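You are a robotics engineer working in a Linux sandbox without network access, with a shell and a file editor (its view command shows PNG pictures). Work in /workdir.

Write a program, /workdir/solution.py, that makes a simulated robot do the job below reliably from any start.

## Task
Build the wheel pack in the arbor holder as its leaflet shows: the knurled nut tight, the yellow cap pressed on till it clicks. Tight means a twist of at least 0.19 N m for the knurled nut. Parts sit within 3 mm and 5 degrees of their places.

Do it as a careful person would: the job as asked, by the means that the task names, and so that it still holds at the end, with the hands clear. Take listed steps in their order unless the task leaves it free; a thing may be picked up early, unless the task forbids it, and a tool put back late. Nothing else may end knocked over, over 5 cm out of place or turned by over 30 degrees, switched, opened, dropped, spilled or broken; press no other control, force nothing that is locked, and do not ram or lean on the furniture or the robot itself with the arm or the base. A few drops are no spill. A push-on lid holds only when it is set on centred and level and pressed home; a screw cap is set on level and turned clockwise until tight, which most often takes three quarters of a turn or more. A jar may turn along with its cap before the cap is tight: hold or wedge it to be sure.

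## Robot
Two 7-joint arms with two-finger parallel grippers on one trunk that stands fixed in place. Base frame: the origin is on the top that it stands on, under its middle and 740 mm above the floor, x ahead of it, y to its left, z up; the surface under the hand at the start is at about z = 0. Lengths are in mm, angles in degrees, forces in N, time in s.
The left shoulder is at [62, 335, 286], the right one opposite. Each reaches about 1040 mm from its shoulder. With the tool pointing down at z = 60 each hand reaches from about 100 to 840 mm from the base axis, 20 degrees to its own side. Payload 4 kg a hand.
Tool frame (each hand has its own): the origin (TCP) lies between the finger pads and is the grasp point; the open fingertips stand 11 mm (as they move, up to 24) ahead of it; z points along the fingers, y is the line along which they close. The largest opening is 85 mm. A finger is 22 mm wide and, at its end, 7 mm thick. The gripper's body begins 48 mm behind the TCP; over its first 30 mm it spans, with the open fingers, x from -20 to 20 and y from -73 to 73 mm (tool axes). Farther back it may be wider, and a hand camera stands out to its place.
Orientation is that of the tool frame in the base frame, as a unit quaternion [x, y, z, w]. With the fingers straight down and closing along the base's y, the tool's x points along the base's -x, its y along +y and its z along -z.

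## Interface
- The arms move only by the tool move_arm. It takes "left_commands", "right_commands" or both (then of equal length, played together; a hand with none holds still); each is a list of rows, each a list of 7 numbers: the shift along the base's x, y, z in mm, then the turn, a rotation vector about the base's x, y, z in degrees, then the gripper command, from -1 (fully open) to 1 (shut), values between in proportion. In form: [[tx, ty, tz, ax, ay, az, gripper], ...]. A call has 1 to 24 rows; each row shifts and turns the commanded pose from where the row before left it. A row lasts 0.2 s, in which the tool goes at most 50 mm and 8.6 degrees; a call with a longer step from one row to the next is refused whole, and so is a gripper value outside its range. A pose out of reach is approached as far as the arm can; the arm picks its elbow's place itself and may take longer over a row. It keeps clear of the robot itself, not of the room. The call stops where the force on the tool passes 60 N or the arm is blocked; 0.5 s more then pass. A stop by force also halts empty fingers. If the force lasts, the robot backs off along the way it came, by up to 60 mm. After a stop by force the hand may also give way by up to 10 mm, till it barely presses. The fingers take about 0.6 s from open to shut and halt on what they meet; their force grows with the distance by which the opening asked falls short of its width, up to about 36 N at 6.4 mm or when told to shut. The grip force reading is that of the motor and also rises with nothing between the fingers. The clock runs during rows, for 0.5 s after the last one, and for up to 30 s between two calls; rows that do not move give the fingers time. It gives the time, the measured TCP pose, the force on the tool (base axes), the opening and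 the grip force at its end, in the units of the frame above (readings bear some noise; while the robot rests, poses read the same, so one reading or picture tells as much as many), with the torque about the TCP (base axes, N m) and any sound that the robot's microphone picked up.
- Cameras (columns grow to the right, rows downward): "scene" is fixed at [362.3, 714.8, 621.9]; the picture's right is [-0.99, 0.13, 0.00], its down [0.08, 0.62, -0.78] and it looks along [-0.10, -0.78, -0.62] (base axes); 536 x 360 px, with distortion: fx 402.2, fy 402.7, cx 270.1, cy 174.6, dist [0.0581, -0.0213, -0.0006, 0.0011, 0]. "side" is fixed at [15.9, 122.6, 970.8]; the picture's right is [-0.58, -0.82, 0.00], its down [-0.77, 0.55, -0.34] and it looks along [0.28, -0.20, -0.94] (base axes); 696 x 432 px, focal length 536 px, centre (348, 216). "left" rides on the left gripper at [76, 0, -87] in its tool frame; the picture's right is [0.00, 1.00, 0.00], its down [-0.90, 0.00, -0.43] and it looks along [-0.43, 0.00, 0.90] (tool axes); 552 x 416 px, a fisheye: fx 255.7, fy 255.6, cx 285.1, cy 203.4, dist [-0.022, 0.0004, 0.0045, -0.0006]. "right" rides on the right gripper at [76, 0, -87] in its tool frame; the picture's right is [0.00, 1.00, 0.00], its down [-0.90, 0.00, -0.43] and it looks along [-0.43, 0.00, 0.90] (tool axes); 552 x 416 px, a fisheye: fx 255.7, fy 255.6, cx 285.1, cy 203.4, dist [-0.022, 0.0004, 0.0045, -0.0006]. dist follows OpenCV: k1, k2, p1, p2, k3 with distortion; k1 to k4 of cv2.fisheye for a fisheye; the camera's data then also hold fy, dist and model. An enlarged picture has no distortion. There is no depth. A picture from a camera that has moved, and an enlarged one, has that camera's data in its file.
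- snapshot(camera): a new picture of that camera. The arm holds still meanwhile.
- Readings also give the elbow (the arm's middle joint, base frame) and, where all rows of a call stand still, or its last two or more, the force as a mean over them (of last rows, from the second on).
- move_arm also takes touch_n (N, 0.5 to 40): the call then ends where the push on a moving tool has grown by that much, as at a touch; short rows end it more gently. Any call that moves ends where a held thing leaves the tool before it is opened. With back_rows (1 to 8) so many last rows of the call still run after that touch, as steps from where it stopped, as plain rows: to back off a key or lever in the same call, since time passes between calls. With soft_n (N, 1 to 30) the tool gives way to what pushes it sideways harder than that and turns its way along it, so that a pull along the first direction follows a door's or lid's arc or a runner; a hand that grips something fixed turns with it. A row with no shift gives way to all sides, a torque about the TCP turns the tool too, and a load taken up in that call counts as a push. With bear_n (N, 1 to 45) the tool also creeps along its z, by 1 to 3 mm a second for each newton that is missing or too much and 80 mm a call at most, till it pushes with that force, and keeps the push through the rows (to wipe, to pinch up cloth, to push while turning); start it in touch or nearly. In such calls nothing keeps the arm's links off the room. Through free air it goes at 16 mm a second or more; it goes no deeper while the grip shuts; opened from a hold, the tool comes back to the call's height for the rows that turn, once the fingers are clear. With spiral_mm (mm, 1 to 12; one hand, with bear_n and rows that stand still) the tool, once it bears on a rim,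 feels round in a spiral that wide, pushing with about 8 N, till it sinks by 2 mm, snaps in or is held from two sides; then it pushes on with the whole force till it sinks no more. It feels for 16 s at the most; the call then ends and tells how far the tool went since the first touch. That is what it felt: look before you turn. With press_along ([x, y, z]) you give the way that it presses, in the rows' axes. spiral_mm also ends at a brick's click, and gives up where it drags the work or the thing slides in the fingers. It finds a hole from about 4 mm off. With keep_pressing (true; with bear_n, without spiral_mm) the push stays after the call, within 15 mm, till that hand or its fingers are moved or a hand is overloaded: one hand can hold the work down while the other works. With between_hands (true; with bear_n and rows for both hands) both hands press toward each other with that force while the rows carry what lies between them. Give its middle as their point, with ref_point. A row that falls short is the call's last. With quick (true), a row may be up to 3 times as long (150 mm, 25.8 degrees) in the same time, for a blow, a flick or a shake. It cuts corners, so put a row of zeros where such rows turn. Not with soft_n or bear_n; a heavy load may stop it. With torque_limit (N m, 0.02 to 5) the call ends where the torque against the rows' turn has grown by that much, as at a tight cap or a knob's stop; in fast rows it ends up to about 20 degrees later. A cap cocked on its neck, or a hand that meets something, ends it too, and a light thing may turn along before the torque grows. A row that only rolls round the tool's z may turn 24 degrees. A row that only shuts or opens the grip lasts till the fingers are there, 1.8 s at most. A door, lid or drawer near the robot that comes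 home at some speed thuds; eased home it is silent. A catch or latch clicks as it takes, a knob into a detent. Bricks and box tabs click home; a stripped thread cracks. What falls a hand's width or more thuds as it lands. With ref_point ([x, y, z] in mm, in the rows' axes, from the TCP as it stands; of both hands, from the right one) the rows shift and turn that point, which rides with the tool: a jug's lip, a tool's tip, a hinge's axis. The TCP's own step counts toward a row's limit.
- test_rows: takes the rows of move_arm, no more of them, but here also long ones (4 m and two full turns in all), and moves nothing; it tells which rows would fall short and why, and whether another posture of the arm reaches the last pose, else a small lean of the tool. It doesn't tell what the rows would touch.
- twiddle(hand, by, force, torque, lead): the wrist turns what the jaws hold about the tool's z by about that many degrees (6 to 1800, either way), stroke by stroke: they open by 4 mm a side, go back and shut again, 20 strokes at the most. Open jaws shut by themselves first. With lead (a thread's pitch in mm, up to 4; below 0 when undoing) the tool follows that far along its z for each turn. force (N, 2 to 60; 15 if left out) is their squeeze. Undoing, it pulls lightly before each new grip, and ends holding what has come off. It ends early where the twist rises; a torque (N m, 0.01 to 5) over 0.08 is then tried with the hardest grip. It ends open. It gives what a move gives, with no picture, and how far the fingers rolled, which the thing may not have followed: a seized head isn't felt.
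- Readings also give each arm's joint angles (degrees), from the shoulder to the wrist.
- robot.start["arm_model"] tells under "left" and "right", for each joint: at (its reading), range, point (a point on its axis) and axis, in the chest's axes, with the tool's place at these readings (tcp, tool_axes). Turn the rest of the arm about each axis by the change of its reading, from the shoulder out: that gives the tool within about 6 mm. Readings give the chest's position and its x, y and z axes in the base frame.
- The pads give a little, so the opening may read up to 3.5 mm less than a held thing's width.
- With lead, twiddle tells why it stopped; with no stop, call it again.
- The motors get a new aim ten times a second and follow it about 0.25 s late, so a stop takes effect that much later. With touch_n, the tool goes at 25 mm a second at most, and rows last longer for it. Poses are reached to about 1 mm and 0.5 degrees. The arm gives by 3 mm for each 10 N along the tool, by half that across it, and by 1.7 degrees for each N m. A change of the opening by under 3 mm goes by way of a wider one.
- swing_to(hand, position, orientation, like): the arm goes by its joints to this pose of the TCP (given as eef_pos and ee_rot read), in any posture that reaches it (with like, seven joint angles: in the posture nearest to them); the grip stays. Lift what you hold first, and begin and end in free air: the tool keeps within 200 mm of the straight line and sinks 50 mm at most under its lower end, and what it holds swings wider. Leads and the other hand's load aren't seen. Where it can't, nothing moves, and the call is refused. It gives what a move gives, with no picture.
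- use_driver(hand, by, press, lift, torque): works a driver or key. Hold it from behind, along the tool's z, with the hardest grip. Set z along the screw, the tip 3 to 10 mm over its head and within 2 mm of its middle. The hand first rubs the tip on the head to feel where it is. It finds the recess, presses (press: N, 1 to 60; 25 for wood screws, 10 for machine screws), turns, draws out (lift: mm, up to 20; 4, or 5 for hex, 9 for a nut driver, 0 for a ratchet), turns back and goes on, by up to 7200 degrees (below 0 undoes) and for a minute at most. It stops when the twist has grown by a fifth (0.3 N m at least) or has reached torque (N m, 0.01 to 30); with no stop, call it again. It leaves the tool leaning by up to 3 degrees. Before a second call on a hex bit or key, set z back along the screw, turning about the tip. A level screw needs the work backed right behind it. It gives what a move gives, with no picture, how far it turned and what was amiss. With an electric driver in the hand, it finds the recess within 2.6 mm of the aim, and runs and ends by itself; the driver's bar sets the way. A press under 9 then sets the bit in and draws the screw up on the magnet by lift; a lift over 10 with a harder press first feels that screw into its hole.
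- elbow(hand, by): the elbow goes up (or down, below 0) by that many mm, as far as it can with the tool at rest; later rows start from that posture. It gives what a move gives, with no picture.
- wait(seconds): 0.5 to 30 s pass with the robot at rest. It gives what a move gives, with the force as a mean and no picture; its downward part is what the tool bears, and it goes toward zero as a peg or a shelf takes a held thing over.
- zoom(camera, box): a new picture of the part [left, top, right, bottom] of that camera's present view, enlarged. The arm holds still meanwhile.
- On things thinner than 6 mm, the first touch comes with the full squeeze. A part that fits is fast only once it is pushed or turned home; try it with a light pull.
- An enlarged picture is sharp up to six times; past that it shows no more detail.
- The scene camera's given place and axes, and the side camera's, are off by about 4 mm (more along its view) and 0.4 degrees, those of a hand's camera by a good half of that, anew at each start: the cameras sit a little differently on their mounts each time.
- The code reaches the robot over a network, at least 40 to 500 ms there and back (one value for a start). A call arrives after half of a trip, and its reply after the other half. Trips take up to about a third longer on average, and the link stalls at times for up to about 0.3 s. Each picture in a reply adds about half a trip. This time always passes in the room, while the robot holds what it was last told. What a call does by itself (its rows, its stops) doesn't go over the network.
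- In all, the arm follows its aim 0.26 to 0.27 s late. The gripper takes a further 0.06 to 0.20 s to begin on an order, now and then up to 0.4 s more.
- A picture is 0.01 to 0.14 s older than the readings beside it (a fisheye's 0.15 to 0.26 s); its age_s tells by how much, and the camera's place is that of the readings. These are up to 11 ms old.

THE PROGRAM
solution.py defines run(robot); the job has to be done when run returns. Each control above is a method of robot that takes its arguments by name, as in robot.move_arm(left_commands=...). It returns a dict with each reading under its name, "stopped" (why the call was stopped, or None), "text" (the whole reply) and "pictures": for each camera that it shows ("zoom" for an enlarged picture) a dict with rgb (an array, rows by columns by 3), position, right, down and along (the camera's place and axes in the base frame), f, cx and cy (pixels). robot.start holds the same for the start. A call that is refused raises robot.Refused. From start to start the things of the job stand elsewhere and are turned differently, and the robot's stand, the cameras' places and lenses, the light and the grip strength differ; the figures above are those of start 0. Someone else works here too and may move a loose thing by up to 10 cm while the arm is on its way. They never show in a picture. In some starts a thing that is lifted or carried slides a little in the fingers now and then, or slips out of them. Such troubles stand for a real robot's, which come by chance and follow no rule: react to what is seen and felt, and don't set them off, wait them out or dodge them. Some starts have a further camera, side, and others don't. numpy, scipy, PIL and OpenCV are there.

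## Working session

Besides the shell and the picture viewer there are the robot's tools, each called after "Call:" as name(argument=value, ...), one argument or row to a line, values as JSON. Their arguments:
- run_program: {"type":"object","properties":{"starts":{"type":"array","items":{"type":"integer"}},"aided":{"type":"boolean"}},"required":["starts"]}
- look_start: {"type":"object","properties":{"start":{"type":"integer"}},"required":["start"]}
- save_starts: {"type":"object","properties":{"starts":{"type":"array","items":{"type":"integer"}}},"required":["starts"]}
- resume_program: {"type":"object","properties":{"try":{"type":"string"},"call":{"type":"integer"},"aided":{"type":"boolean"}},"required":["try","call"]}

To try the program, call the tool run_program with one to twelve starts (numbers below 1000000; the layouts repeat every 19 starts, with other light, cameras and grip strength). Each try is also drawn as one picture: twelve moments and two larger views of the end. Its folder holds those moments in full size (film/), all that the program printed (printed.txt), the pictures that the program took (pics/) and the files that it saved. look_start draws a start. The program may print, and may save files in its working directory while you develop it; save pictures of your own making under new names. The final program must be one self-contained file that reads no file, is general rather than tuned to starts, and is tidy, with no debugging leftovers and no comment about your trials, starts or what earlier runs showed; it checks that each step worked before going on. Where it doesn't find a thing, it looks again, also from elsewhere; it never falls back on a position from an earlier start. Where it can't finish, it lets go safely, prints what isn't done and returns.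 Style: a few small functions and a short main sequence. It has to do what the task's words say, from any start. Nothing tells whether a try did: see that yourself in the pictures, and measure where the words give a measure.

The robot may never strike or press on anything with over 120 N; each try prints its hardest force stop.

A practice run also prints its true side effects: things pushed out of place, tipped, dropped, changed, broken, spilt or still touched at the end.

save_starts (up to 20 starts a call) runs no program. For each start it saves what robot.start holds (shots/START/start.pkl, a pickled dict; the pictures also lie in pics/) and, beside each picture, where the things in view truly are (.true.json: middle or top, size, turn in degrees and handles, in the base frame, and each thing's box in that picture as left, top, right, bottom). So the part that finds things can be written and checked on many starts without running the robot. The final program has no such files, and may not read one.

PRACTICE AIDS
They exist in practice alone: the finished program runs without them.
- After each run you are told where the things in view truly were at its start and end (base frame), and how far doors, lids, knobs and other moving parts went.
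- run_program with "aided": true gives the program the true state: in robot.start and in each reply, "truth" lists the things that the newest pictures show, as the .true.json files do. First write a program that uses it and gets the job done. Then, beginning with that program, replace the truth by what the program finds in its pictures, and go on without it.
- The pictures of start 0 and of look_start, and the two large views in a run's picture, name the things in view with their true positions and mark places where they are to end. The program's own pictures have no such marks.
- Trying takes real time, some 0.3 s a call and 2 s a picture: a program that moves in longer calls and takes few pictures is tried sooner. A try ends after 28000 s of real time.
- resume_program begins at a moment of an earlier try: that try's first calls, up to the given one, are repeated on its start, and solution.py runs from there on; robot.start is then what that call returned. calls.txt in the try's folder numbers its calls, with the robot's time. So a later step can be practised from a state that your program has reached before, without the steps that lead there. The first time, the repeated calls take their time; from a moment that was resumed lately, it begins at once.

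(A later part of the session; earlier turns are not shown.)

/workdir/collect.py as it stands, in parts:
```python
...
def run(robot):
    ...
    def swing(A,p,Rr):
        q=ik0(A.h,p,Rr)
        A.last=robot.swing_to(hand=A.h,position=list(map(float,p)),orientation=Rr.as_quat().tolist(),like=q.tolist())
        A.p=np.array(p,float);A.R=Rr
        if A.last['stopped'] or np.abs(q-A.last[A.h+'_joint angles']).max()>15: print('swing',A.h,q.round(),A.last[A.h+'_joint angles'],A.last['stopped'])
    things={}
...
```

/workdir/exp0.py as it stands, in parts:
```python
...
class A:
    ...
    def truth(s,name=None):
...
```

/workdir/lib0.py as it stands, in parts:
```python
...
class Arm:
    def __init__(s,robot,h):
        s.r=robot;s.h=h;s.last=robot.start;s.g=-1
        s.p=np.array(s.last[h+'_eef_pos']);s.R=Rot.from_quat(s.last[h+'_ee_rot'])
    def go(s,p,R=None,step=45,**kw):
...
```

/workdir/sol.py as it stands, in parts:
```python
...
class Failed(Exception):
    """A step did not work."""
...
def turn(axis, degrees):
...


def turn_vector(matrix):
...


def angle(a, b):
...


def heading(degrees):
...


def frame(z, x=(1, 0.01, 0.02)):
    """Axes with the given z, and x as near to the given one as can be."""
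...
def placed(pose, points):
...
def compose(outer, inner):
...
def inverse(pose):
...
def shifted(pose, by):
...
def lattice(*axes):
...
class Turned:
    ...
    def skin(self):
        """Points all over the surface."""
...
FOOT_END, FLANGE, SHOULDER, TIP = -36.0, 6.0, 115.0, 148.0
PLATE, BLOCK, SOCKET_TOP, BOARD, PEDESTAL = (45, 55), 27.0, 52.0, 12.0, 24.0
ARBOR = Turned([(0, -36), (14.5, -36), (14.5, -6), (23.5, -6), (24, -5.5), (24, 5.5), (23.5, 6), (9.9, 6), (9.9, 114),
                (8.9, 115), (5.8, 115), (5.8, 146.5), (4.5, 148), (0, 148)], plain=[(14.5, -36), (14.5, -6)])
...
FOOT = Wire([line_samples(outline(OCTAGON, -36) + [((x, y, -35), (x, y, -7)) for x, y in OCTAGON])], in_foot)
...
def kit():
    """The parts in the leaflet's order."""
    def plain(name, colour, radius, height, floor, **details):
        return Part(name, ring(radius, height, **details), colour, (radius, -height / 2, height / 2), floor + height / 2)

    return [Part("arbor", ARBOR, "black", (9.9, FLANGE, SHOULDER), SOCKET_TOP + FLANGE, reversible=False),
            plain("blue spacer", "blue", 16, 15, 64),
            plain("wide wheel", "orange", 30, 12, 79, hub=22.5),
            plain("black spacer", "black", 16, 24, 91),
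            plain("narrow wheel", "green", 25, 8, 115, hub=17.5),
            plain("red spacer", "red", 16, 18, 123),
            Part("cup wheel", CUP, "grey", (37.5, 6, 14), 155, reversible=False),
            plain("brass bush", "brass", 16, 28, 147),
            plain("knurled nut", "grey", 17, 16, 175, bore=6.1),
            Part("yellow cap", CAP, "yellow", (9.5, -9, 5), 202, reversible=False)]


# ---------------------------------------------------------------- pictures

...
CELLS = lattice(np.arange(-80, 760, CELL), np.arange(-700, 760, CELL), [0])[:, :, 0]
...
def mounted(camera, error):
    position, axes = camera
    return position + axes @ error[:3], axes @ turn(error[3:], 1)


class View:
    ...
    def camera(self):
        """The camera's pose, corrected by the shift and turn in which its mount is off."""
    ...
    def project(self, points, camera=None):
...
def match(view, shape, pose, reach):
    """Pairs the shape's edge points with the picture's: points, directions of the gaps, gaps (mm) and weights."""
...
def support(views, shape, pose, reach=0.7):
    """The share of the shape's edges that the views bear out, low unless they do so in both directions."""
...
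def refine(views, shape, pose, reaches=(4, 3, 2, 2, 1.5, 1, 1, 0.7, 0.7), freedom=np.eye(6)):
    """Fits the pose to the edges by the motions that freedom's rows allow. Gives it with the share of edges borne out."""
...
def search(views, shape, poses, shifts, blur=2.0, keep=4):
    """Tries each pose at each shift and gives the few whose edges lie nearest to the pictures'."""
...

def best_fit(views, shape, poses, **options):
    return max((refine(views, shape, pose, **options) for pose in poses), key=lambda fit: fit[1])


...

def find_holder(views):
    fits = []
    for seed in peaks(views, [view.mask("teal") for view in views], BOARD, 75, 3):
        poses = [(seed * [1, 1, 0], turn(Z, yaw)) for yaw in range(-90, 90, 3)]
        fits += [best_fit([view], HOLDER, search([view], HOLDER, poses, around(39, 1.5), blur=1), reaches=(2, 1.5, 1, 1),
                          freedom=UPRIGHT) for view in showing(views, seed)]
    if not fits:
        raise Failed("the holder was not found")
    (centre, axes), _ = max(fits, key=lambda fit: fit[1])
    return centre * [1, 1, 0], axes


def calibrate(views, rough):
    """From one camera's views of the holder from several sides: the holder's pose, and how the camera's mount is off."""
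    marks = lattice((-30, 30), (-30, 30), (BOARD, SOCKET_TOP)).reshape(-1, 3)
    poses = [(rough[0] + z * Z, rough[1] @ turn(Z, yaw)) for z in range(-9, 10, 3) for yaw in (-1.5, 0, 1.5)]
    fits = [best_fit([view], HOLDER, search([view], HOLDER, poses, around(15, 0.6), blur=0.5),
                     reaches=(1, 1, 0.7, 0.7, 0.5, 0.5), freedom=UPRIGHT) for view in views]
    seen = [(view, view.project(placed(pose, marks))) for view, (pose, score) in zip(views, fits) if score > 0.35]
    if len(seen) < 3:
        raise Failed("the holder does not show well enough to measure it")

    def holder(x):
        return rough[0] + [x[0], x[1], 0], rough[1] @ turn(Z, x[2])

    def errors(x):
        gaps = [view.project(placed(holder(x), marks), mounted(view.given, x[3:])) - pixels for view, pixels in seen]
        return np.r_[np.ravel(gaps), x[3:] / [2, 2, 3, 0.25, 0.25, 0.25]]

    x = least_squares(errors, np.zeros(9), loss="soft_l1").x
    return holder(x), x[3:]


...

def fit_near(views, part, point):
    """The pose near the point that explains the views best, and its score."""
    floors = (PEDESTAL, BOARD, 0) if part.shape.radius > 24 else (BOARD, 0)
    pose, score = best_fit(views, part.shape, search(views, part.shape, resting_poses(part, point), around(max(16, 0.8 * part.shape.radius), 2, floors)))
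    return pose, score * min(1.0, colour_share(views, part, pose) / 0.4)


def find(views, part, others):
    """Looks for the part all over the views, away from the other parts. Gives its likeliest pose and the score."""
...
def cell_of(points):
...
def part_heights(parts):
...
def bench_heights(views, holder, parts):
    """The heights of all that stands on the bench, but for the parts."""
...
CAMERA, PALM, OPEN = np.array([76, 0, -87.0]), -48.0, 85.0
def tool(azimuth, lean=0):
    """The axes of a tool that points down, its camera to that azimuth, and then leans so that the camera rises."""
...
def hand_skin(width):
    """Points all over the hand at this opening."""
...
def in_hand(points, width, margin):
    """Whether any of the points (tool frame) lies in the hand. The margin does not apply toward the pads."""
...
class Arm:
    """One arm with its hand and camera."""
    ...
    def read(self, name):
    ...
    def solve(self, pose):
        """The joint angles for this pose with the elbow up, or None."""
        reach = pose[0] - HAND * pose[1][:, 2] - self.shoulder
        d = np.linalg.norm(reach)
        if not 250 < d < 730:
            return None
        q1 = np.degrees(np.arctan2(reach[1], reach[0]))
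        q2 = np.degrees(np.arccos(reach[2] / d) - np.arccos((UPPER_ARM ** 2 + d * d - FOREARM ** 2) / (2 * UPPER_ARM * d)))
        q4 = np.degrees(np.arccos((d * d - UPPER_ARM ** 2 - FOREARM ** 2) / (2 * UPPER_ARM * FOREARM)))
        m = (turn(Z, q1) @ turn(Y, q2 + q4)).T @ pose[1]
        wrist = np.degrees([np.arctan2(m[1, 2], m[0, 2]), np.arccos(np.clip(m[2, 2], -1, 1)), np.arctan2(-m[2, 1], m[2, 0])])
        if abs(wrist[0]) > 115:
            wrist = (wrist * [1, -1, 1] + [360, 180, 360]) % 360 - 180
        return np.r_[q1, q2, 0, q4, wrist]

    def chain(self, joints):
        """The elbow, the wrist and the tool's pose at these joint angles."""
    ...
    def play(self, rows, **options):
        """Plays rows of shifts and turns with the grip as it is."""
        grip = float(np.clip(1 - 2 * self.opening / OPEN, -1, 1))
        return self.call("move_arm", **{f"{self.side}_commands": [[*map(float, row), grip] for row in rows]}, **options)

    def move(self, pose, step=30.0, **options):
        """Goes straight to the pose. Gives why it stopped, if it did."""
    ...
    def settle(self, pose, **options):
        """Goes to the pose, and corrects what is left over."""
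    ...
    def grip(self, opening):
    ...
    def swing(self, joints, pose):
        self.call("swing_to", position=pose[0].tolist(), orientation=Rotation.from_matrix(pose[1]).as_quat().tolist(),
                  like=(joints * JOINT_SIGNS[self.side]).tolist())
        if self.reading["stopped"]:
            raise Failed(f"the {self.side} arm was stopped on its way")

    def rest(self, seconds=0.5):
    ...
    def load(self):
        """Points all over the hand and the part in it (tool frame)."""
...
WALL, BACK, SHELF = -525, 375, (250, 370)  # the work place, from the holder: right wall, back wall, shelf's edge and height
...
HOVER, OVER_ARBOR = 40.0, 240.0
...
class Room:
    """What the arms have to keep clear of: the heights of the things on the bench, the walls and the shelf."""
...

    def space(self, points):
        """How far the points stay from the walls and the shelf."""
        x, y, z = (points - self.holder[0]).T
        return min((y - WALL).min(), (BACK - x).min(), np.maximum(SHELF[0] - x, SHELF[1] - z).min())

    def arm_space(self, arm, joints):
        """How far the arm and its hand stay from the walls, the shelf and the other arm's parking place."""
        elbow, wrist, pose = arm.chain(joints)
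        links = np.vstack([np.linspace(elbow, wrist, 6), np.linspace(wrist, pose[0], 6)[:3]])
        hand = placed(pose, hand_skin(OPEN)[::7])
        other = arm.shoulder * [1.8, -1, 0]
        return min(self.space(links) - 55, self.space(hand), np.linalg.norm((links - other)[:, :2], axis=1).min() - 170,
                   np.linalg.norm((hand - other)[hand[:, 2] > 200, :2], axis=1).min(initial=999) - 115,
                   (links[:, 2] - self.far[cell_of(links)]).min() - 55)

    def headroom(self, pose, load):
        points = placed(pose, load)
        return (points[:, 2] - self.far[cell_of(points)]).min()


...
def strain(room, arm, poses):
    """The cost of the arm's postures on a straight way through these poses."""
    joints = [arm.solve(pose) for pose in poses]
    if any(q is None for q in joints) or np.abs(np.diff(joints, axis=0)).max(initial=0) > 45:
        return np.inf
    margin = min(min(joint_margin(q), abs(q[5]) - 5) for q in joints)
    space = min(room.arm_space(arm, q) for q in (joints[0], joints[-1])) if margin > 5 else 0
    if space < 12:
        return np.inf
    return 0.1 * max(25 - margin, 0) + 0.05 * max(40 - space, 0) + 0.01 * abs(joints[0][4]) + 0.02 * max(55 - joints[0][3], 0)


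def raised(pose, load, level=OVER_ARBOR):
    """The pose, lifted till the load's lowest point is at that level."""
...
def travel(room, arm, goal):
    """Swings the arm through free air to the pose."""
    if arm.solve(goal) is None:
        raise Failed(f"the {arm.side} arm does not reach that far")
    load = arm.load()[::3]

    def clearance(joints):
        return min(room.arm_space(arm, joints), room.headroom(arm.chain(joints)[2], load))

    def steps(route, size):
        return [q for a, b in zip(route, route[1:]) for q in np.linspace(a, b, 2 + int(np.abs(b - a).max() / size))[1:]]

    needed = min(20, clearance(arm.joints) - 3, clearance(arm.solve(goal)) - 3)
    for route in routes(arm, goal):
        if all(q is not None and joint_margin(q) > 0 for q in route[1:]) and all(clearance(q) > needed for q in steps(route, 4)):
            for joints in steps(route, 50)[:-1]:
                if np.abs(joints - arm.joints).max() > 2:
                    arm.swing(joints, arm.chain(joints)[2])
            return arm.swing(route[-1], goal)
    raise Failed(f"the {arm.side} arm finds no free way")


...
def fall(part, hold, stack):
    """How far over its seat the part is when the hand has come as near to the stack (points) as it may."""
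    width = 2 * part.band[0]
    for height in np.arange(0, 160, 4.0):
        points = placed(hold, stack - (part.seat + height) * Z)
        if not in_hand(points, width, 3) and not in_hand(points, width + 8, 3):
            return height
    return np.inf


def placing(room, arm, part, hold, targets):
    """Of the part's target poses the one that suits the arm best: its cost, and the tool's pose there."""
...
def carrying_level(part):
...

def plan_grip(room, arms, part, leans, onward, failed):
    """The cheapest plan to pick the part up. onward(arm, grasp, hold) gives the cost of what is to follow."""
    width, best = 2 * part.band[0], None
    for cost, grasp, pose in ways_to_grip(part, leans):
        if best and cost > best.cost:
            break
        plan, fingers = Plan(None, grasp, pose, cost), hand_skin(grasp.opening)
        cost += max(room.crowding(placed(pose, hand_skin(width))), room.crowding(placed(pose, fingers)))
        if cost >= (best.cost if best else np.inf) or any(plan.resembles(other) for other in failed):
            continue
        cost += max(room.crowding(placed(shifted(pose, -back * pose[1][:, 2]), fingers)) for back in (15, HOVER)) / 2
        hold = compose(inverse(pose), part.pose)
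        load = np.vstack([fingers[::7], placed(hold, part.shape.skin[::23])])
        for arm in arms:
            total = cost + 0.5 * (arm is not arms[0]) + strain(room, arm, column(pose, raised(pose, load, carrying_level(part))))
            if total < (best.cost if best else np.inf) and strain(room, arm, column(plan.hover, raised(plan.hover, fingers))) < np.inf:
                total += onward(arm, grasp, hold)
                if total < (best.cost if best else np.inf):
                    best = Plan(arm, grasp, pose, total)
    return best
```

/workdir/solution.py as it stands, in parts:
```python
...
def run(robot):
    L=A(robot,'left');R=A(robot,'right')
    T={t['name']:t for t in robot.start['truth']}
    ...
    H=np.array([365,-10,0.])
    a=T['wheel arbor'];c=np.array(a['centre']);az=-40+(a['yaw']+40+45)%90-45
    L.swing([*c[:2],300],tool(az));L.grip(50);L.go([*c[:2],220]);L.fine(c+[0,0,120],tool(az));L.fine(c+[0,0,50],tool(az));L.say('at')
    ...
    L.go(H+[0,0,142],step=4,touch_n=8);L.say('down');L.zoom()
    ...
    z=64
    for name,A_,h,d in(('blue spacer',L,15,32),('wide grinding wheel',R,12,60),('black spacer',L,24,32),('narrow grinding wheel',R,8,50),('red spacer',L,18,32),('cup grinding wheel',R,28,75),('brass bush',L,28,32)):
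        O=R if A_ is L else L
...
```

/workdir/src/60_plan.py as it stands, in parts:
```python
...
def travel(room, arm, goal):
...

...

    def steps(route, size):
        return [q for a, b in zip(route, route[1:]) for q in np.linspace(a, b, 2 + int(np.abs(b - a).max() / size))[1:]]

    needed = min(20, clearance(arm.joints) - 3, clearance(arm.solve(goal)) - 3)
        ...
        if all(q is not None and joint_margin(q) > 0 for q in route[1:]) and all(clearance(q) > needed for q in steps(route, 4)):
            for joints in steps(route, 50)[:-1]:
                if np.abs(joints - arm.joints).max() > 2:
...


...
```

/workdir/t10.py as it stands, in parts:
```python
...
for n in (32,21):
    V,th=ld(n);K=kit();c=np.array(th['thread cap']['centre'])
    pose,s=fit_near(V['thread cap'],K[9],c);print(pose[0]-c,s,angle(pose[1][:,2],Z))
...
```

```bash
cd /workdir && python3 - <<'E'
s=open('src/60_plan.py').read()
a=s.index('    def space(self');b=s.index('    def headroom')
s=s[:a]+'''    def arm_space(self, arm, joints):
        """How far the arm and its hand stay from the two walls, the shelf, the parked arm and the things on the bench."""
        elbow, wrist, pose = arm.chain(joints)
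        links = np.vstack([np.linspace(elbow, wrist, 6), np.linspace(wrist, pose[0], 6)[:3]])
        points = np.vstack([links, placed(pose, hand_skin(OPEN)[::13])])
        girth = 52 * (np.arange(len(points)) < len(links))
        x, y, z = (points - self.holder[0]).T
        parked = np.linalg.norm((points - arm.shoulder * [0.5, -1, 0])[:, :2], axis=1) - 95 + 999 * (z < 200)
        over = z - self.far[cell_of(points)] + 999 * (girth == 0)
        return (np.array([y - WALL, BACK - x, np.maximum(SHELF[0] - x, SHELF[1] - z), parked, over]) - girth).min(1)

'''+s[b:]
s=s.replace("space = min(room.arm_space(arm, q) for q in","space = min(room.arm_space(arm, q).min() for q in")
s=s.replace("        return min(room.arm_space(arm, joints), room.headroom(arm.chain(joints)[2], load))","        return np.r_[room.arm_space(arm, joints), room.headroom(arm.chain(joints)[2], load)]")
s=s.replace("needed = min(20, clearance(arm.joints) - 3, clearance(arm.solve(goal)) - 3)","needed = np.minimum(np.minimum(clearance(arm.joints), clearance(arm.solve(goal))) - 8, 20)")
s=s.replace("all(clearance(q) > needed for q in steps(route, 4))","all((clearance(q) > needed).all() for q in steps(route, 4))")
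s=s.replace("if not in_hand(points, width, 3) and not in_hand(points, width + 8, 3):","if not in_hand(points, width, 4) and not in_hand(points, min(width + 8, OPEN), 4):")
open('src/60_plan.py','w').write(s)
E
cat > src/70_looking.py <<'E'
# ---------------------------------------------------------------- looking around

PARKED = np.array([0, -15, 0, 50, 0, 70, 0.0])
SURE = 0.42  # the least score at which a part counts as found


class Job:
    """What is known of the work place."""

    def __init__(self, robot):
        self.arms = [Arm(robot, "left"), Arm(robot, "right")]  # the one at work comes first
        self.parts = kit()
        self.holder = np.array([300.0, 100, 0]), np.eye(3)  # till it is seen, the walls are taken to be near
        self.heights = np.full(CELLS.shape[:2], 200, np.float32)

    def room(self, *without):
        parts = [part for part in self.parts if part.pose is not None and part not in without]
        return Room(np.maximum(self.heights, part_heights(parts)), self.holder)

    @property
    def stack(self):
        return [part for part in self.parts if part.fitted]


def park(job, arm):
    if np.abs(arm.joints - PARKED).max() > 10:
        travel(job.room(), arm, arm.chain(PARKED)[2])


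def go(job, arm, pose):
    """Takes the arm to a pose in free air, with the other one out of its way."""
    job.arms.sort(key=lambda other: other is not arm)
    park(job, job.arms[1])
    travel(job.room(), arm, pose)


def overviews(job, stations):
    """Wide views of the bench from these stations (x, y, lean), each by the arm that it suits."""
    room, views = job.room(), []
    for x, y, lean in stations:
        pose = np.array([x, y, 300.0]), tool(0, lean)
        costs = [strain(room, arm, [pose]) + 1.5 * k for k, arm in enumerate(job.arms)]
        if min(costs) < np.inf:
            arm = job.arms[int(np.argmin(costs))]
            go(job, arm, pose)
            views.append(arm.view(placed(pose, np.array([14, 0, 300])), 180))
    return views


def looking(point, azimuth, lean, off, height=345):
    """The tool's pose from which the camera, at that height, sees the point by so many degrees off the tool's z."""
    axes = tool(azimuth, lean)
    sight = axes @ turn(Y, -off)[:, 2]
    return point + sight * (height - point[2]) / sight[2] - axes @ CAMERA, axes


def viewpoints(job, arm, point, slope, without=()):
    """For each bearing from which the arm can look at the point at that slope: the cost, and the tool's pose."""
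    room, everything, found = job.room(*without), job.room(), {}
    for bearing, height in product(range(0, 360, 20), (350, 400)):
        for pose in looking(point, bearing, 20 - slope, 20, height), looking(point, bearing + 180, slope - 5, -5, height):
            sight = np.linspace(point, placed(pose, CAMERA), 60)[4:]
            cost = strain(everything, arm, [pose]) + height / 100 + 0.01 * angle(pose[1][:, 2], -Z)
            if cost < np.inf and everything.headroom(pose, hand_skin(OPEN)[::5]) > 25 and placed(pose, hand_skin(OPEN))[:, 2].min() > 225:
                cost += 4 * (room.near[0][cell_of(sight)] > sight[:, 2]).any() + np.abs(arm.solve(pose) - arm.joints).max() / 300
                found[bearing] = min(found.get(bearing, (np.inf,)), (cost, pose), key=lambda choice: choice[0])
    return found


def close_views(job, arm, point, radius, slope=28, without=()):
    """Two enlarged views of what lies around the point, from well apart."""
    found = viewpoints(job, arm, point, slope, without)
    if len(found) < 2:
        raise Failed(f"the {arm.side} camera cannot get there")
    pair = min(product(found, found), key=lambda ab: found[ab[0]][0] + found[ab[1]][0] + 4 * (heading(ab[0] - ab[1])[0] + 0.6) ** 2)
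    arm.grip(OPEN)
    views = []
    for bearing in sorted(pair, key=lambda bearing: np.abs(arm.solve(found[bearing][1]) - arm.joints).max()):
        go(job, arm, found[bearing][1])
        views.append(arm.view(point, radius))
    return views


def measure_holder(job, arm):
    """Each arm measures the holder for itself, and with that the mount of its camera."""
    point, views = job.holder[0] + 30 * Z, []
    ahead = np.degrees(np.arctan2(*(point - arm.shoulder)[1::-1]))
    for azimuth, lean, off in ((-110, 0, 20), (0, 10, -5), (110, 0, 20), (55, 0, 20), (-55, 0, 20), (0, -10, 20)):
        pose = looking(point, ahead + azimuth, lean, off)
        if strain(job.room(), arm, [pose]) < np.inf:
            go(job, arm, pose)
            views.append(arm.view(point, 80))
        measured = calibrate(views, job.holder) if len(views) >= 3 else None
        if measured:
            arm.holder, arm.mount[:] = measured
            return
    raise Failed("the holder does not show well enough to measure it")


def locate_holder(job):
    for arm in job.arms:
        park(job, arm)
    views = []
    for stations in ([(300, 90, 5), (300, -70, 5)], [(400, 0, 10), (250, 0, 0)], [(320, 240, 5), (320, -220, 5)]):
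        views += overviews(job, stations)
        pose, score = find_holder(views)
        if score > 0.45:
            job.holder = pose
            for arm in list(job.arms):
                measure_holder(job, arm)
            job.holder = job.arms[0].holder
            return
    raise Failed("the holder was not found")


def survey(job, wanted):
    """Looks over the whole bench for the loose parts and for what stands in the way, till the wanted part is found."""
    for rows in (((250, 0), (400, 12)), ((200, -15), (330, 5), (430, 25))):
        places = job.holder[0][1] + np.arange(-385, 560, 110) + 35 * (len(rows) - 2)
        stations = [(x, y, lean) for k, y in enumerate(places) for x, lean in rows[::(-1) ** k]]
        views = overviews(job, stations if job.arms[0].side == "right" else stations[::-1])
        known = job.stack
        for part in sorted(job.parts, key=lambda part: (-max(part.shape.radius, 20), part.colour in ("grey", "black"), part.colour)):
            if not part.fitted:
                pose, score = find(views, part, known)
                part.pose = pose if score > SURE else None
                known += [part] * (score > SURE)
        job.heights = bench_heights(views, job.holder, known)
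        if wanted.pose is not None:
            return
    raise Failed(f"the {wanted.name} was not found")


def middle_of(part):
    """The part's middle, and the radius around it that a picture has to show."""
    shape = part.shape
    return placed(part.pose, (shape.low + shape.high) / 2 * Z), np.hypot(shape.radius, (shape.high - shape.low) / 2) + 20


def inspect(job, arm, part):
    """Measures the part's pose from near by."""
    views = close_views(job, arm, *middle_of(part), slope=36 if part.shape is ARBOR else 28, without=[part])
    pose, score = max(fit_near(views, part, part.pose[0]), refine(views, part.shape, part.pose), key=lambda fit: fit[1])
    if score < SURE:
        part.pose = None
        raise Failed(f"the {part.name} is no longer where it was")
    part.pose = refine(views, part.shape, pose, reaches=(0.7, 0.5, 0.5, 0.4))[0]
    if part.shape is ARBOR:
        part.pose = foot_pose(views, part.pose)


E
python3 - <<'E'
s=open('/workdir/src/40_finding.py').read()
s=s.replace('''    if not fits:
        raise Failed("the holder was not found")
    (centre, axes), _ = max(fits, key=lambda fit: fit[1])
    return centre * [1, 1, 0], axes
''','''    (centre, axes), score = max(fits, key=lambda fit: fit[1])
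    return (centre * [1, 1, 0], axes), score
''').replace('''def find_holder(views):
    fits = []''','''def find_holder(views):
    fits = [((0 * Z, np.eye(3)), 0)]''').replace('''        raise Failed("the holder does not show well enough to measure it")
''','''        return None
''')
s=s.rstrip('\n')+'''


def foot_pose(views, pose):
    """The arbor's pose, turned about its axis so that its x and y lie along the sides of its square foot."""
    poses = [(pose[0], pose[1] @ turn(Z, yaw)) for yaw in np.arange(0, 90, 1.0)]
    scores = ndimage.gaussian_filter1d([support(views, FOOT, pose, 0.8) for pose in poses], 1, mode="wrap")
    return poses[scores.argmax()]


'''
open('/workdir/src/40_finding.py','w').write(s)
E
cat > src/80_job.py <<'E'
# ---------------------------------------------------------------- handling the parts

TOUCH = 7.0
LEANS = (0, 15, 30, 40, 48, 56, 70, 90, -15, -30, -45, -60, -90)
ARBOR_TOP, SHOULDER_TOP = SOCKET_TOP + FLANGE + TIP, SOCKET_TOP + FLANGE + SHOULDER


def stack_points(job):
    """Points all over the pack as it stands, from the holder's origin."""
    return np.vstack([np.zeros((1, 3))] + [part.shape.skin[::5] + part.seat * Z for part in job.stack])


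def upright(part, hold):
    """The part's pose in the tool frame, with the end up that is to be up."""
    flip = part.reversible and hold[1][:, 2] @ [1, 0, -10] < 0
    return hold[0], hold[1] @ turn(X, 180 * flip)


def targets(arm, part, height):
    """The poses in which the part may come onto the holder, at that height over its seat."""
    step = 90 if part.shape is ARBOR else 15
    return [(arm.holder[0] + (part.seat + height) * Z, arm.holder[1] @ turn(Z, yaw)) for yaw in range(0, 360, step)]


def plan_fitting(job, part, failed):
    room, stack = job.room(part, *job.stack), stack_points(job)

    @lru_cache(maxsize=None)
    def cost(arm, grasp, yaw):
        hold = compose(inverse(grasp.pose), (0 * Z, turn(Z, yaw)))
        height = fall(part, inverse(grasp.pose), stack)
        if part.seat + height + part.shape.low > SHOULDER_TOP - 8 and height > 0:
            return np.inf
        return 0.06 * max(height - 15, 0) + placing(room, arm, part, hold, targets(arm, part, height))[0]

    def onward(arm, grasp, hold):
        yaw = turn_vector(grasp.pose[1] @ hold[1])[2] if part.shape is ARBOR else 0
        return cost(arm, grasp, round(yaw) % 90)

    return plan_grip(job.room(part), job.arms, part, (0,) if part.name == "knurled nut" else LEANS, onward, failed)


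def holds_part(arm):
    return abs(arm.read("grip_width") - 2 * arm.part.band[0] + 1) < 3


def lift(arm, level=OVER_ARBOR):
    arm.move(raised(arm.pose, arm.load(), level), step=15)


def pick(job, part, plan):
    arm = plan.arm
    arm.grip(plan.grasp.opening)
    go(job, arm, raised(plan.hover, arm.load()))
    if arm.settle(plan.hover, touch_n=TOUCH):
        raise Failed(f"the hand met something over the {part.name}")
    pose, score = refine([arm.view(*middle_of(part))], part.shape, part.pose, reaches=(3, 2, 1, 1, 0.7), freedom=np.eye(6)[:2])
    if score < 0.3:
        raise Failed(f"the {part.name} has moved")
    goal = shifted(plan.pose, pose[0] - part.pose[0])
    for back in (25, 12, 0):
        if arm.settle(shifted(goal, -back * goal[1][:, 2]), step=2.5, touch_n=TOUCH):
            break
    if np.linalg.norm(arm.pose[0] - goal[0]) > 3.5:
        raise Failed(f"the hand met something beside the {part.name}")
    arm.grip(0)
    arm.part, arm.hold, part.pose = part, compose(inverse(arm.pose), pose), None
    if not holds_part(arm):
        raise Failed(f"the fingers did not get the {part.name}")
    arm.move(shifted(arm.pose, 20 * Z), step=4)
    lift(arm, carrying_level(part))


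def measure_hold(arm):
    """Looks how the part sits in the fingers: they leave it free to slide along the pads and to turn between them."""
    part, axes = arm.part, arm.pose[1]
    if not holds_part(arm):
        raise Failed(f"the {part.name} slipped out")
    centre, own = compose(arm.pose, arm.hold)
    own = frame(own[:, 2] - axes[:, 1] * (own[:, 2] @ axes[:, 1]), own[:, 0])
    centre = centre - axes[:, 1] * ((centre - arm.pose[0]) @ axes[:, 1])
    view = arm.view(centre, part.shape.radius + (45 if part.shape is ARBOR else 22))
    freedom = np.vstack([np.c_[axes.T, np.zeros((3, 3))], np.r_[0, 0, 0, axes[:, 1]]])
    poses = [(centre, turn(axes[:, 1], tilt) @ own) for tilt in range(-30, 31, 5)]
    shifts = lattice(np.arange(-12, 12.1, 1), [0], np.arange(-8, 16.1, 1.5)).reshape(-1, 3) @ axes.T
    pose, score = best_fit([view], part.shape, [(centre, own)] + search([view], part.shape, poses, shifts, blur=0.7),
                           reaches=(2, 1.5, 1, 1, 0.7, 0.5, 0.5, 0.4), freedom=freedom)
    if score < 0.2:
        raise Failed(f"the {part.name} does not show clearly in the fingers")
    before, arm.hold = arm.hold, compose(inverse(arm.pose), pose)
    return np.linalg.norm(arm.hold[0] - before[0]) + 0.3 * angle(arm.hold[1][:, 2], before[1][:, 2])


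def bring_over(job, arm, mouth):
    """Holds the part upright just over the mouth (a height). Gives the tool's pose as far down as the hand may take the part."""
    part = arm.part
    measure_hold(arm)
    for _ in range(4):
        height = fall(part, arm.hold, stack_points(job))
        _, low = placing(job.room(*job.stack), arm, part, arm.hold, targets(arm, part, height)) if height < np.inf else (0, None)
        if low is None:
            raise Failed(f"the {part.name} sits badly in the fingers")
        target = compose(low, arm.hold)
        over = shifted(low, (mouth + 8 - part.shape.low - target[0][2]) * Z)
        lift(arm, carrying_level(part))
        go(job, arm, raised(over, arm.load(), carrying_level(part)))
        if not arm.settle(over, touch_n=TOUCH) and measure_hold(arm) < 3:
            low = compose(target, inverse(arm.hold))
            arm.settle(shifted(low, (over[0][2] - low[0][2] - 4) * Z), step=3, touch_n=TOUCH)
            return low
    raise Failed(f"the {part.name} keeps sliding in the fingers")


def slide_down(arm, level):
    """Lowers the tool to that height in short steps, giving way to what guides the part. Gives how far it stops short."""
    arm.rest()
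    free = arm.read("force")
    while arm.pose[0][2] > level + 0.5:
        push, before = arm.read("force") - free, arm.pose[0][2]
        aside = 0.13 * push[:2] * (np.linalg.norm(push[:2]) > 1.5)
        down = min(before - level, 8)
        stopped = arm.play([[*(aside / 4), -down / 4, 0, 0, 0]] * 4, touch_n=TOUCH)
        if (stopped or down == 8) and before - arm.pose[0][2] < 1.5:
            break
    return arm.pose[0][2] - level


def let_go(arm):
    """Opens the fingers and takes the hand straight up."""
    arm.grip(2 * arm.part.band[0] + (12 if arm.part.band[0] < 12 else 8))
    arm.part = None
    lift(arm)


def seat_arbor(job, arm, part):
    low = bring_over(job, arm, SOCKET_TOP)
    if slide_down(arm, low[0][2] - 2) > 6:
        raise Failed("the arbor does not go into its socket")
    let_go(arm)


def thread_on(job, arm, part):
    low = bring_over(job, arm, ARBOR_TOP)
    bottom = low[0][2] - placed(compose(low, arm.hold), part.shape.low * Z)[2]
    arm.settle(shifted(low, (SHOULDER_TOP + 3 + bottom - low[0][2]) * Z), step=4, touch_n=TOUCH)
    slide_down(arm, low[0][2] + 1)
    if arm.pose[0][2] - bottom > SHOULDER_TOP - 4:
        raise Failed(f"the {part.name} does not go over the arbor's shoulder")
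    let_go(arm)


def screw_on(job, arm, part):
    low = bring_over(job, arm, ARBOR_TOP)
    raise SystemExit


def press_on(job, arm, part):
    raise SystemExit


def check_seat(job, arm, part):
    seat = targets(arm, part, 0)[0]
    part.pose = seat
    views = close_views(job, arm, *middle_of(part), slope=38, without=job.stack + [part])
    pose, score = refine(views, part.shape, seat, reaches=(2, 1.5, 1, 1, 0.7, 0.7), freedom=np.eye(6)[:3])
    part.fitted = score > 0.3 and np.linalg.norm(pose[0] - seat[0]) < 2.5
    if not part.fitted:
        raise Failed(f"the {part.name} is not on its seat")


def fit(job, part):
    failed = []
    if part.pose is None:
        survey(job, part)
    plan = plan_fitting(job, part, failed)
    inspect(job, plan.arm if plan else job.arms[0], part)
    plan = plan_fitting(job, part, failed)
    if plan is None:
        raise Failed(f"no way to grip the {part.name}")
    pick(job, part, plan)
    {"arbor": seat_arbor, "knurled nut": screw_on, "yellow cap": press_on}.get(part.name, thread_on)(job, plan.arm, part)
    check_seat(job, plan.arm, part)


def build(job):
    if job.arms[0].holder is None:
        locate_holder(job)
    for part in job.parts:
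        if not part.fitted:
            fit(job, part)


def run(robot):
    job = Job(robot)
    build(job)
E
mkdir -p dev; cat > dev/dev.py <<'E'


# ================================================================ DEV ONLY
import pickle, time, os, sys, json, resource
np.set_printoptions(suppress=True, precision=1, linewidth=220)
_log = open('log.txt', 'w')
class _G: n = 0; t = 0; truth = {}; k = 0; job = None; t0 = time.time()
def L(*a): print(f'[{_G.n} {_G.t:.0f}s]', *a, file=_log, flush=True)
TN = {'arbor': 'wheel arbor', 'wide wheel': 'wide grinding wheel', 'narrow wheel': 'narrow grinding wheel', 'cup wheel': 'cup grinding wheel', 'yellow cap': 'thread cap'}
class _Robot:
    def __init__(s, r): s.r = r; s.start = r.start; s.Refused = r.Refused
    def __getattr__(s, name):
        def call(**kw):
            _G.n += 1
            try: r = getattr(s.r, name)(**kw)
            except s.r.Refused as e: L('    REFUSED', name, e); raise
            _G.t = r.get('t', _G.t)
            for t in r.get('truth', []): _G.truth[t['name']] = t
            h = kw.get('hand') or ('left' if 'left_commands' in kw else 'right' if 'right_commands' in kw else None)
            if h:
                ex = [x for x in r['text'].split('\n') if not x.startswith(('left', 'right', 'chest', 't:', 'truth', 'stops so', 'stopped in'))]
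                rows = kw.get(h + '_commands'); d = f"{len(rows)}x{np.sum(rows, 0)[:6]}" if rows else ''
                L('   ', h[0], name[:5], d, {k: v for k, v in kw.items() if k not in ('hand', 'position', 'orientation', 'like', h + '_commands', 'touch_n')} or '', r[h + '_eef_pos'], 'F', r[h + '_force'], 'M', r[h + '_ft_torque'], 'w', r[h + '_grip_width'],
                  np.round(r[h + '_joint angles']).astype(int) if name == 'swing_to' else '', ('STOP ' + r['stopped'][:90]) if r['stopped'] else '', [x[:400] for x in ex] or '')
            return r
        return call
def _draw(v, shape, pose, sz=360):
    im = (255 * (np.clip(v.rgb, 0, 255) / 255.) ** 0.75).astype(np.uint8)
    if pose is not None:
        p, _, g, w = match(v, shape, pose, 0.6)
        for q, k in zip(v.project(p), w): cv2.circle(im, (int(q[0] * 4), int(q[1] * 4)), 6, (0, 255, 0) if k > 0.3 else (255, 0, 255), -1, shift=2)
    return cv2.resize(im, (sz, sz), interpolation=cv2.INTER_AREA)
_views = []
_view0 = Arm.view
def _view(s, *a):
    v = _view0(s, *a); _views.append(v); del _views[:-2]; return v
Arm.view = _view
def _save(tag, views, shape, pose):
    for v in views:
        _G.k += 1; im = _draw(v, shape, pose); cv2.putText(im, f'{_G.n} {tag}', (4, 14), 0, 0.45, (255, 255, 0)); cv2.imwrite(f'fit_{_G.k:03d}.jpg', im[..., ::-1])
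_last = {}
def _wrap(name, before=None, after=None):
    f = globals()[name]
    def g(*a, **kw):
        t = time.time()
        if before: before(*a, **kw)
        try: r = f(*a, **kw)
        except Failed as e:
            L(name, 'FAILED', e); raise
        if after: after(r, time.time() - t, *a, **kw)
        return r
    globals()[name] = g
def _err(part, pose):
    T = _G.truth.get(TN.get(part.name, part.name))
    if pose is None: return 'None'
    c = pose[0] + pose[1][:, 2] * (56 if part.shape is ARBOR else 0)
    return f"{c} tilt {angle(pose[1][:, 2], Z):.1f} yaw {np.degrees(np.arctan2(pose[1][1, 0], pose[1][0, 0])) % 90:.1f}" + (f" TRUE {T['centre']} {T['tilt']} {T['yaw'] % 90}" if T else '')
def _dump(job, *a):
    _G.job = job; rb = [a.robot for a in job.arms]; rd = [a.reading for a in job.arms]
    for x in job.arms: x.robot = None; x.reading = {k: v for k, v in x.reading.items() if k != 'pictures'}
    st = dict(holder=job.holder, heights=job.heights.astype(np.float16), parts=[(p.pose, p.fitted) for p in job.parts],
              arms=[{k: (v.name if k == 'part' and v else v) for k, v in vars(x).items() if k != 'lens'} for x in job.arms])
    pickle.dump(st, open(f'state_{_G.n}.pkl', 'wb'))
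    for x, r in zip(job.arms, rb): x.robot = r
def restore(job, path, keep_reading=False):
    st = pickle.load(open(path, 'rb')); job.holder = st['holder']; job.heights = st['heights'].astype(np.float32)
    for p, (pose, fitted) in zip(job.parts, st['parts']): p.pose, p.fitted = pose, fitted
    by = {a.side: a for a in job.arms}; job.arms = [by[d['side']] for d in st['arms']]
    for a, d in zip(job.arms, st['arms']):
        for k, v in d.items():
            if k not in ('robot', 'reading') or (k == 'reading' and keep_reading): setattr(a, k, v)
        a.part = next((p for p in job.parts if p.name == d['part']), None)
def _keep(name):
    return lambda r, t, *a, **k: _last.__setitem__(name, r)
_wrap('refine', after=_keep('refine')); _wrap('best_fit', after=_keep('best')); _wrap('fit_near', after=_keep('near'))
_wrap('find_holder', after=lambda r, t, v: L('holder', r[0][0], f'{r[1]:.2f}'))
_wrap('measure_holder', after=lambda r, t, job, arm: L('calib', arm.side, arm.holder[0], turn_vector(arm.holder[1]), arm.mount))
_wrap('find', after=lambda r, t, v, part, o: L('find', part.name, f'{r[1]:.2f}', _err(part, r[0]), f'{t:.0f}s'))
_wrap('fit', before=lambda job, part, *a: (_dump(job), L('=====', part.name, f'real {time.time() - _G.t0:.0f}s mem {resource.getrusage(0).ru_maxrss >> 10}')))
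_wrap('inspect', after=lambda r, t, job, arm, part: (L('inspect', part.name, f"{_last['near'][1]:.2f}", _err(part, part.pose)), _save('inspect', _views[-2:], FOOT if part.shape is ARBOR else part.shape, part.pose), _dump(job)))
def _plan(r, t, *a):
    if r is None: return L('plan None', f'{t:.1f}s')
    g = r.grasp; L('plan', r.arm.side, f'cost {r.cost:.1f} lean {np.degrees(np.arctan2(g.pose[1][0, 2], -g.pose[1][2, 2])):.0f} tcp', g.pose[0], 'open', g.opening, 'z', np.round(r.pose[1][:, 2] * 100), 'x', np.round(r.pose[1][:, 0] * 100), f'{t:.1f}s')
_wrap('plan_grip', after=_plan)
def _hold(r, t, arm):
    L('hold', arm.hold[0], 'axis', np.round(arm.hold[1][:, 2] * 100, 1), f"score {_last['best'][1]:.2f} change {r:.1f}"); _save('hold', _views[-1:], arm.part.shape, _last['best'][0])
_wrap('measure_hold', after=_hold)
_wrap('pick', after=lambda r, t, job, part, plan: (L('picked', f"hover score {_last['refine'][1]:.2f} shift", _last['refine'][0][0] - compose(plan.pose, inverse(plan.grasp.pose))[0]), _save('hover', _views[-1:], part.shape, _last['refine'][0]), _dump(job)))
_wrap('bring_over', after=lambda r, t, job, arm, m: (L('over; low', r[0], 'part at', compose(r, arm.hold)[0]), _dump(job)))
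_wrap('slide_down', after=lambda r, t, *a: L(f'slid, short {r:.1f}'))
_wrap('check_seat', after=lambda r, t, job, arm, part: (L('seat', f"{_last['refine'][1]:.2f}", _last['refine'][0][0] - part.pose[0], _err(part, part.pose)), _save('seat', _views[-2:], part.shape, _last['refine'][0])))
_run0, _Job0 = run, Job
class Job(_Job0):
    def __init__(s, robot):
        if os.path.exists('/workdir/resume.txt') and robot.start['t'] > 0:
            path = open('/workdir/resume.txt').read().strip(); st = robot.start
            robot.start = dict(st, pictures=pickle.load(open(os.path.dirname(path) + '/lens.pkl', 'rb')))
            _Job0.__init__(s, robot); restore(s, path); _G.n = int(path.split('_')[-1][:-4])
        else: _Job0.__init__(s, robot)
        pickle.dump({a.side: a.lens for a in s.arms}, open('lens.pkl', 'wb')); _G.job = s
def run(robot):
    robot = _Robot(robot)
    try:
        if os.path.exists('/workdir/dev/exp.py') and robot.start['t'] > 0: exec(open('/workdir/dev/exp.py').read(), globals()); experiment(Job(robot))
        else: _run0(robot)
    except (Failed, SystemExit) as e: print('ENDED', repr(e))
    finally: print(f'calls {_G.n} sim {_G.t:.0f}s real {time.time() - _G.t0:.0f}s mem {resource.getrusage(0).ru_maxrss >> 10}')
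E
cat > build.sh <<'E'
#!/bin/bash
# sol.py: library for offline tests; solution.py: with dev logging, or clean with "final"
cd /workdir; cat src/*.py > sol.py
if [ "$1" = final ]; then cp sol.py solution.py; else cat sol.py dev/dev.py > solution.py; fi
E
./build.sh; python3 -c "import sol"; (while true; do echo $(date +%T) $(pgrep -fc robot_link) $(free -m | awk 'NR==2{print $3}'); sleep 10; done > /tmp/mon.txt 2>&1 &) 
```

```text
(no output)
```

Call:
run_program(
  starts=[1],
  aided=true,
)

```text
start 1: the program crashed; ended at 171 s after 108 calls; force stops 0; side effects: none; picture: runs/012_start1/film.png
truly, at the start (base frame, mm): wheel arbor middle [397.0, 258.0, 92.0], turned 50.0 degrees; blue spacer middle [250.0, 56.0, 8.0], turned 150.0 degrees; wide grinding wheel middle [158.0, -177.0, 30.0], turned -108.0 degrees; black spacer middle [201.0, 160.0, 12.0], turned -104.0 degrees; narrow grinding wheel middle [255.0, -135.0, 28.0], turned -108.0 degrees; red spacer middle [488.0, 88.0, 21.0], turned -127.0 degrees; cup grinding wheel middle [312.0, -222.0, 38.0], turned -108.0 degrees; brass bush middle [442.0, -47.0, 14.0], turned 118.0 degrees; knurled nut middle [477.0, 9.0, 8.0], turned -91.0 degrees; thread cap middle [139.0, -95.0, 21.0], turned -133.0 degrees; spacer board middle [365.0, 155.0, 13.0], turned -90.0 degrees; wheel carton middle [674.0, 167.0, 440.0], turned -86.0 degrees; wheel pack leaflet middle [626.0, -21.0, 133.0], turned -90.0 degrees; wheel carton middle [678.0, 35.0, 440.0], turned -94.0 degrees; long hose middle [440.0, 365.0, 51.0], turned -90.0 degrees; medium hose middle [380.0, 365.0, 42.0], turned -90.0 degrees
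truly, at the end (base frame, mm): wheel arbor middle [397.0, 258.0, 92.0], turned 50.0 degrees; blue spacer middle [250.0, 56.0, 8.0], turned 150.0 degrees; wide grinding wheel middle [158.0, -177.0, 30.0], turned -108.0 degrees; black spacer middle [201.0, 160.0, 12.0], turned -104.0 degrees; narrow grinding wheel middle [255.0, -135.0, 28.0], turned -108.0 degrees; red spacer middle [488.0, 88.0, 21.0], turned -127.0 degrees; cup grinding wheel middle [312.0, -222.0, 38.0], turned -108.0 degrees; brass bush middle [442.0, -47.0, 14.0], turned 118.0 degrees; knurled nut middle [477.0, 9.0, 8.0], turned -91.0 degrees; thread cap middle [139.0, -95.0, 21.0], turned -133.0 degrees; longest hose middle [440.0, 425.0, 60.0], turned -90.0 degrees; short hose middle [380.0, 425.0, 34.0], turned -90.0 degrees; long hose middle [440.0, 365.0, 51.0], turned -90.0 degrees; flare nozzle middle [320.0, 425.0, 30.0], turned -90.0 degrees; medium hose middle [380.0, 365.0, 42.0], turned -90.0 degrees; needle nozzle middle [320.0, 365.0, 37.0], turned -90.0 degrees
calls 108 sim 171s real 154s mem 488
Traceback (most recent call last):
  File "solution.py", line 1439, in run
    else: _run0(robot)
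          ~~~~~^^^^^^^
  File "solution.py", line 1334, in run
    build(job)
    ~~~~~^^^^^
  File "solution.py", line 1329, in build
    fit(job, part)
    ~~~^^^^^^^^^^^
  File "solution.py", line 1381, in g
    try: r = f(*a, **kw)
             ~^^^^^^^^^^
  File "solution.py", line 1313, in fit
    survey(job, part)
    ~~~~~~^^^^^^^^^^^
  File "solution.py", line 1115, in survey
    known += [part] * (score > SURE)
             ~~~~~~~^~~~~~~~~~~~~~~~
TypeError: can't multiply sequence by non-int of type 'numpy.bool'
```

```bash
cd /workdir && wc -l src/*; grep -v '^\[[0-9]* [0-9]*s\]     ' runs/012_start1/log.txt; grep swing runs/012_start1/log.txt | cut -c1-200 | head -24; tail -2 runs/012_start1/calls.txt; tail -3 /tmp/mon.txt
```

```text
   70 src/10_head.py
  164 src/20_shapes.py
  194 src/30_vision.py
   88 src/40_finding.py
  100 src/45_bench.py
  170 src/50_arm.py
  202 src/60_plan.py
  151 src/70_looking.py
  195 src/80_job.py
 1334 total
[16 35s] holder [364.6 -10.1  -0. ] 0.77
[32 67s] calib left [365.7  -9.3   0. ] [0. 0. 0.] [-0.6  0.3 -3.  -0.  -0.1  0.2]
[50 102s] calib right [365. -10.   0.] [ 0.   0.  -0.1] [-2.8  1.2  1.7 -0.1 -0.3  0.5]
[50 102s] ===== arbor real 84s mem 234
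[108 171s] find cup wheel 0.67 [ 311.4 -221.7   37. ] tilt 0.2 yaw 6.6 TRUE [312.0, -222.0, 38.0] 0 72.0 12s
[1 3s]     l swing   [397.5, 119.5, 287.7] F [0.5, -0.1, 0.2] M [0.02, -0.03, 0.02] w 85.3 [ 14  16 -26  93  10  74  93]  
[2 6s]     l swing   [349.0, 107.1, 308.7] F [0.4, 0.6, 0.7] M [-0.01, 0.01, 0.01] w 85.3 [ 27  10 -15  96   5  76  46]  
[3 10s]     l swing   [299.6, 99.9, 330.4] F [0.1, 0.4, -0.9] M [0.02, 0.02, -0.01] w 85.3 [36  4 -9 98  0 78  0]  
[4 11s]     l swing   [299.8, 99.8, 330.2] F [0.1, -0.4, -0.3] M [0.0, 0.03, 0.01] w 85.3 [36  4 -9 98  0 78  0]  
[5 14s]     l swing   [430.1, 330.3, 869.9] F [0.6, 0.7, 0.3] M [-0.01, 0.0, 0.0] w 85.3 [  0 -15   0  50   0  70   0]  
[6 17s]     r swing   [343.0, -216.6, 409.7] F [0.0, 0.0, 0.8] M [0.01, -0.01, 0.0] w 85.3 [ 94 -18  50  97  18  86  90]  
[7 20s]     r swing   [313.8, -153.7, 392.3] F [0.0, 0.4, -0.5] M [-0.02, 0.01, -0.01] w 85.3 [72 -8 27 98 10 82 44]  
[8 23s]     r swing   [299.8, -99.5, 329.9] F [0.2, 0.4, 0.2] M [0.01, -0.02, 0.0] w 85.3 [45  4  2 99  0 78  0]  
[9 26s]     r swing   [429.9, -330.5, 870.0] F [-0.3, 0.1, 0.3] M [-0.02, -0.01, 0.01] w 85.3 [  1 -15   1  50   0  70   0]  
[10 28s]     l swing   [473.5, 155.1, 564.1] F [-0.4, 0.5, 0.1] M [0.03, -0.01, 0.0] w 85.3 [ 23  -6  -1  78   2  69 -24]  
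[11 30s]     l swing   [299.3, 89.6, 300.4] F [0.0, 0.9, 0.1] M [0.01, -0.03, -0.02] w 85.3 [ 46   3  -3 105   4  68 -50]  
[14 33s]     l swing   [299.8, -70.0, 299.7] F [-0.2, -0.4, 0.7] M [0.01, 0.01, 0.03] w 85.3 [ 61  20  -1  83   5  74 -63]  
[17 38s]     l swing   [308.8, -58.1, 288.6] F [0.4, 0.9, -0.2] M [0.0, 0.01, -0.02] w 85.3 [ 59  20  -1  85   4  73 -21]  
[18 41s]     l swing   [316.3, -47.6, 278.5] F [-0.2, -0.1, 0.0] M [0.0, -0.03, 0.02] w 85.3 [56 21 -2 86  3 72 21]  
[19 44s]     l swing   [322.9, -35.5, 268.3] F [-0.2, 0.0, -0.4] M [0.0, -0.02, -0.01] w 85.3 [53 21 -2 88  2 70 63]  
[20 47s]     l swing   [329.0, -24.5, 257.3] F [0.6, -0.2, -0.2] M [0.02, -0.02, -0.01] w 85.3 [ 52  21  -2  90   1  69 105]  
[23 51s]     l swing   [313.1, 16.1, 259.5] F [-0.2, 0.0, -0.5] M [0.01, 0.0, -0.03] w 85.3 [ 49  14  -3 100   1  63  70]  
[24 54s]     l swing   [292.2, 57.0, 255.9] F [0.2, -0.7, -0.1] M [0.04, 0.01, 0.0] w 85.3 [ 50   6   1 111   0  56  35]  
[25 56s]     l swing   [268.8, 96.8, 246.2] F [-0.2, 0.0, 0.0] M [-0.01, 0.01, 0.02] w 85.3 [ 50  -2   2 122   0  50   1]  
[28 60s]     l swing   [307.7, 70.4, 255.8] F [0.6, -0.3, -0.1] M [-0.02, -0.02, -0.02] w 85.3 [ 49   6   3 111   0  57 -34]  
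[29 63s]     l swing   [345.0, 45.8, 259.5] F [-0.4, 0.4, -0.2] M [-0.02, 0.0, 0.01] w 85.3 [ 47  13   3 100  -1  63 -69]  
[30 66s]     l swing   [382.6, 24.1, 258.2] F [0.5, 0.4, 0.1] M [-0.01, 0.01, -0.02] w 85.3 [  44   21    0   90    0   69 -105]  
[33 70s]     l swing   [506.9, 84.1, 446.1] F [-0.5, 0.7, 0.0] M [-0.04, 0.01, 0.02] w 85.3 [ 30   9   1  76   0  70 -70]  
[34 72s]     l swing   [532.5, 209.0, 663.3] F [1.0, 0.1, 0.0] M [0.01, 0.03, -0.02] w 85.3 [ 20  -3   6  63   0  70 -35]  
107 171.0 s wait
108 171.1 s zoom
04:35:38 0 347
04:35:48 0 347
04:35:58 0 347
```

```bash
cd /workdir && awk '{print $2,$3}' /tmp/mon.txt | tr '\n' ';'; python3 - <<'E'
s=open('src/70_looking.py').read()
s=s.replace("                known += [part] * (score > SURE)","                known += [part] if score > SURE else []")
open('src/70_looking.py','w').write(s)
s=open('src/60_plan.py').read()
s=s.replace('''    def steps(route, size):
        return [q for a, b in zip(route, route[1:]) for q in np.linspace(a, b, 2 + int(np.abs(b - a).max() / size))[1:]]
''','''    def steps(route, size):
        return [q for a, b in zip(route, route[1:]) for q in np.linspace(a, b, 2 + int(np.abs((b - a) / size).max()))[1:]]
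''').replace("steps(route, 50)[:-1]","steps(route, np.array([65] * 6 + [170]))[:-1]")
open('src/60_plan.py','w').write(s)
s=open('dev/dev.py').read()
s=s.replace("            _G.n += 1\n","            _G.n += 1; t0 = time.time()\n").replace("            _G.t = r.get('t', _G.t)\n","            _G.t = r.get('t', _G.t); c = _G.cost.setdefault(name, [0, 0]); c[0] += 1; c[1] += round(time.time() - t0, 1)\n").replace("job = None; t0","job = None; cost = {}; t0")
s=s.replace("    finally: print(","    finally: L(_G.cost, time.process_time()); print(")
open('dev/dev.py','w').write(s)
E
./build.sh; echo runs/012_start1/state_50.pkl | sed 's|^|/workdir/|' > resume.txt
cat > lg.sh <<'E'
#!/bin/bash
# short log of a run (default: the last)
d=$(ls -d /workdir/runs/${1:-}* | tail -1); echo $d; grep -av '^\[[0-9]* [0-9]*s\]     [lr] ' $d/log.txt | cut -c1-${2:-200}
E
chmod +x lg.sh
```

```text
0 386;0 333;0 331;0 333;3 416;3 416;3 493;3 496;3 491;3 533;3 535;3 494;3 533;3 439;3 444;3 457;3 462;3 473;3 811;0 364;0 348;0 347;0 347;0 346;0 346;0 347;0 347;0 347;0 345;
```

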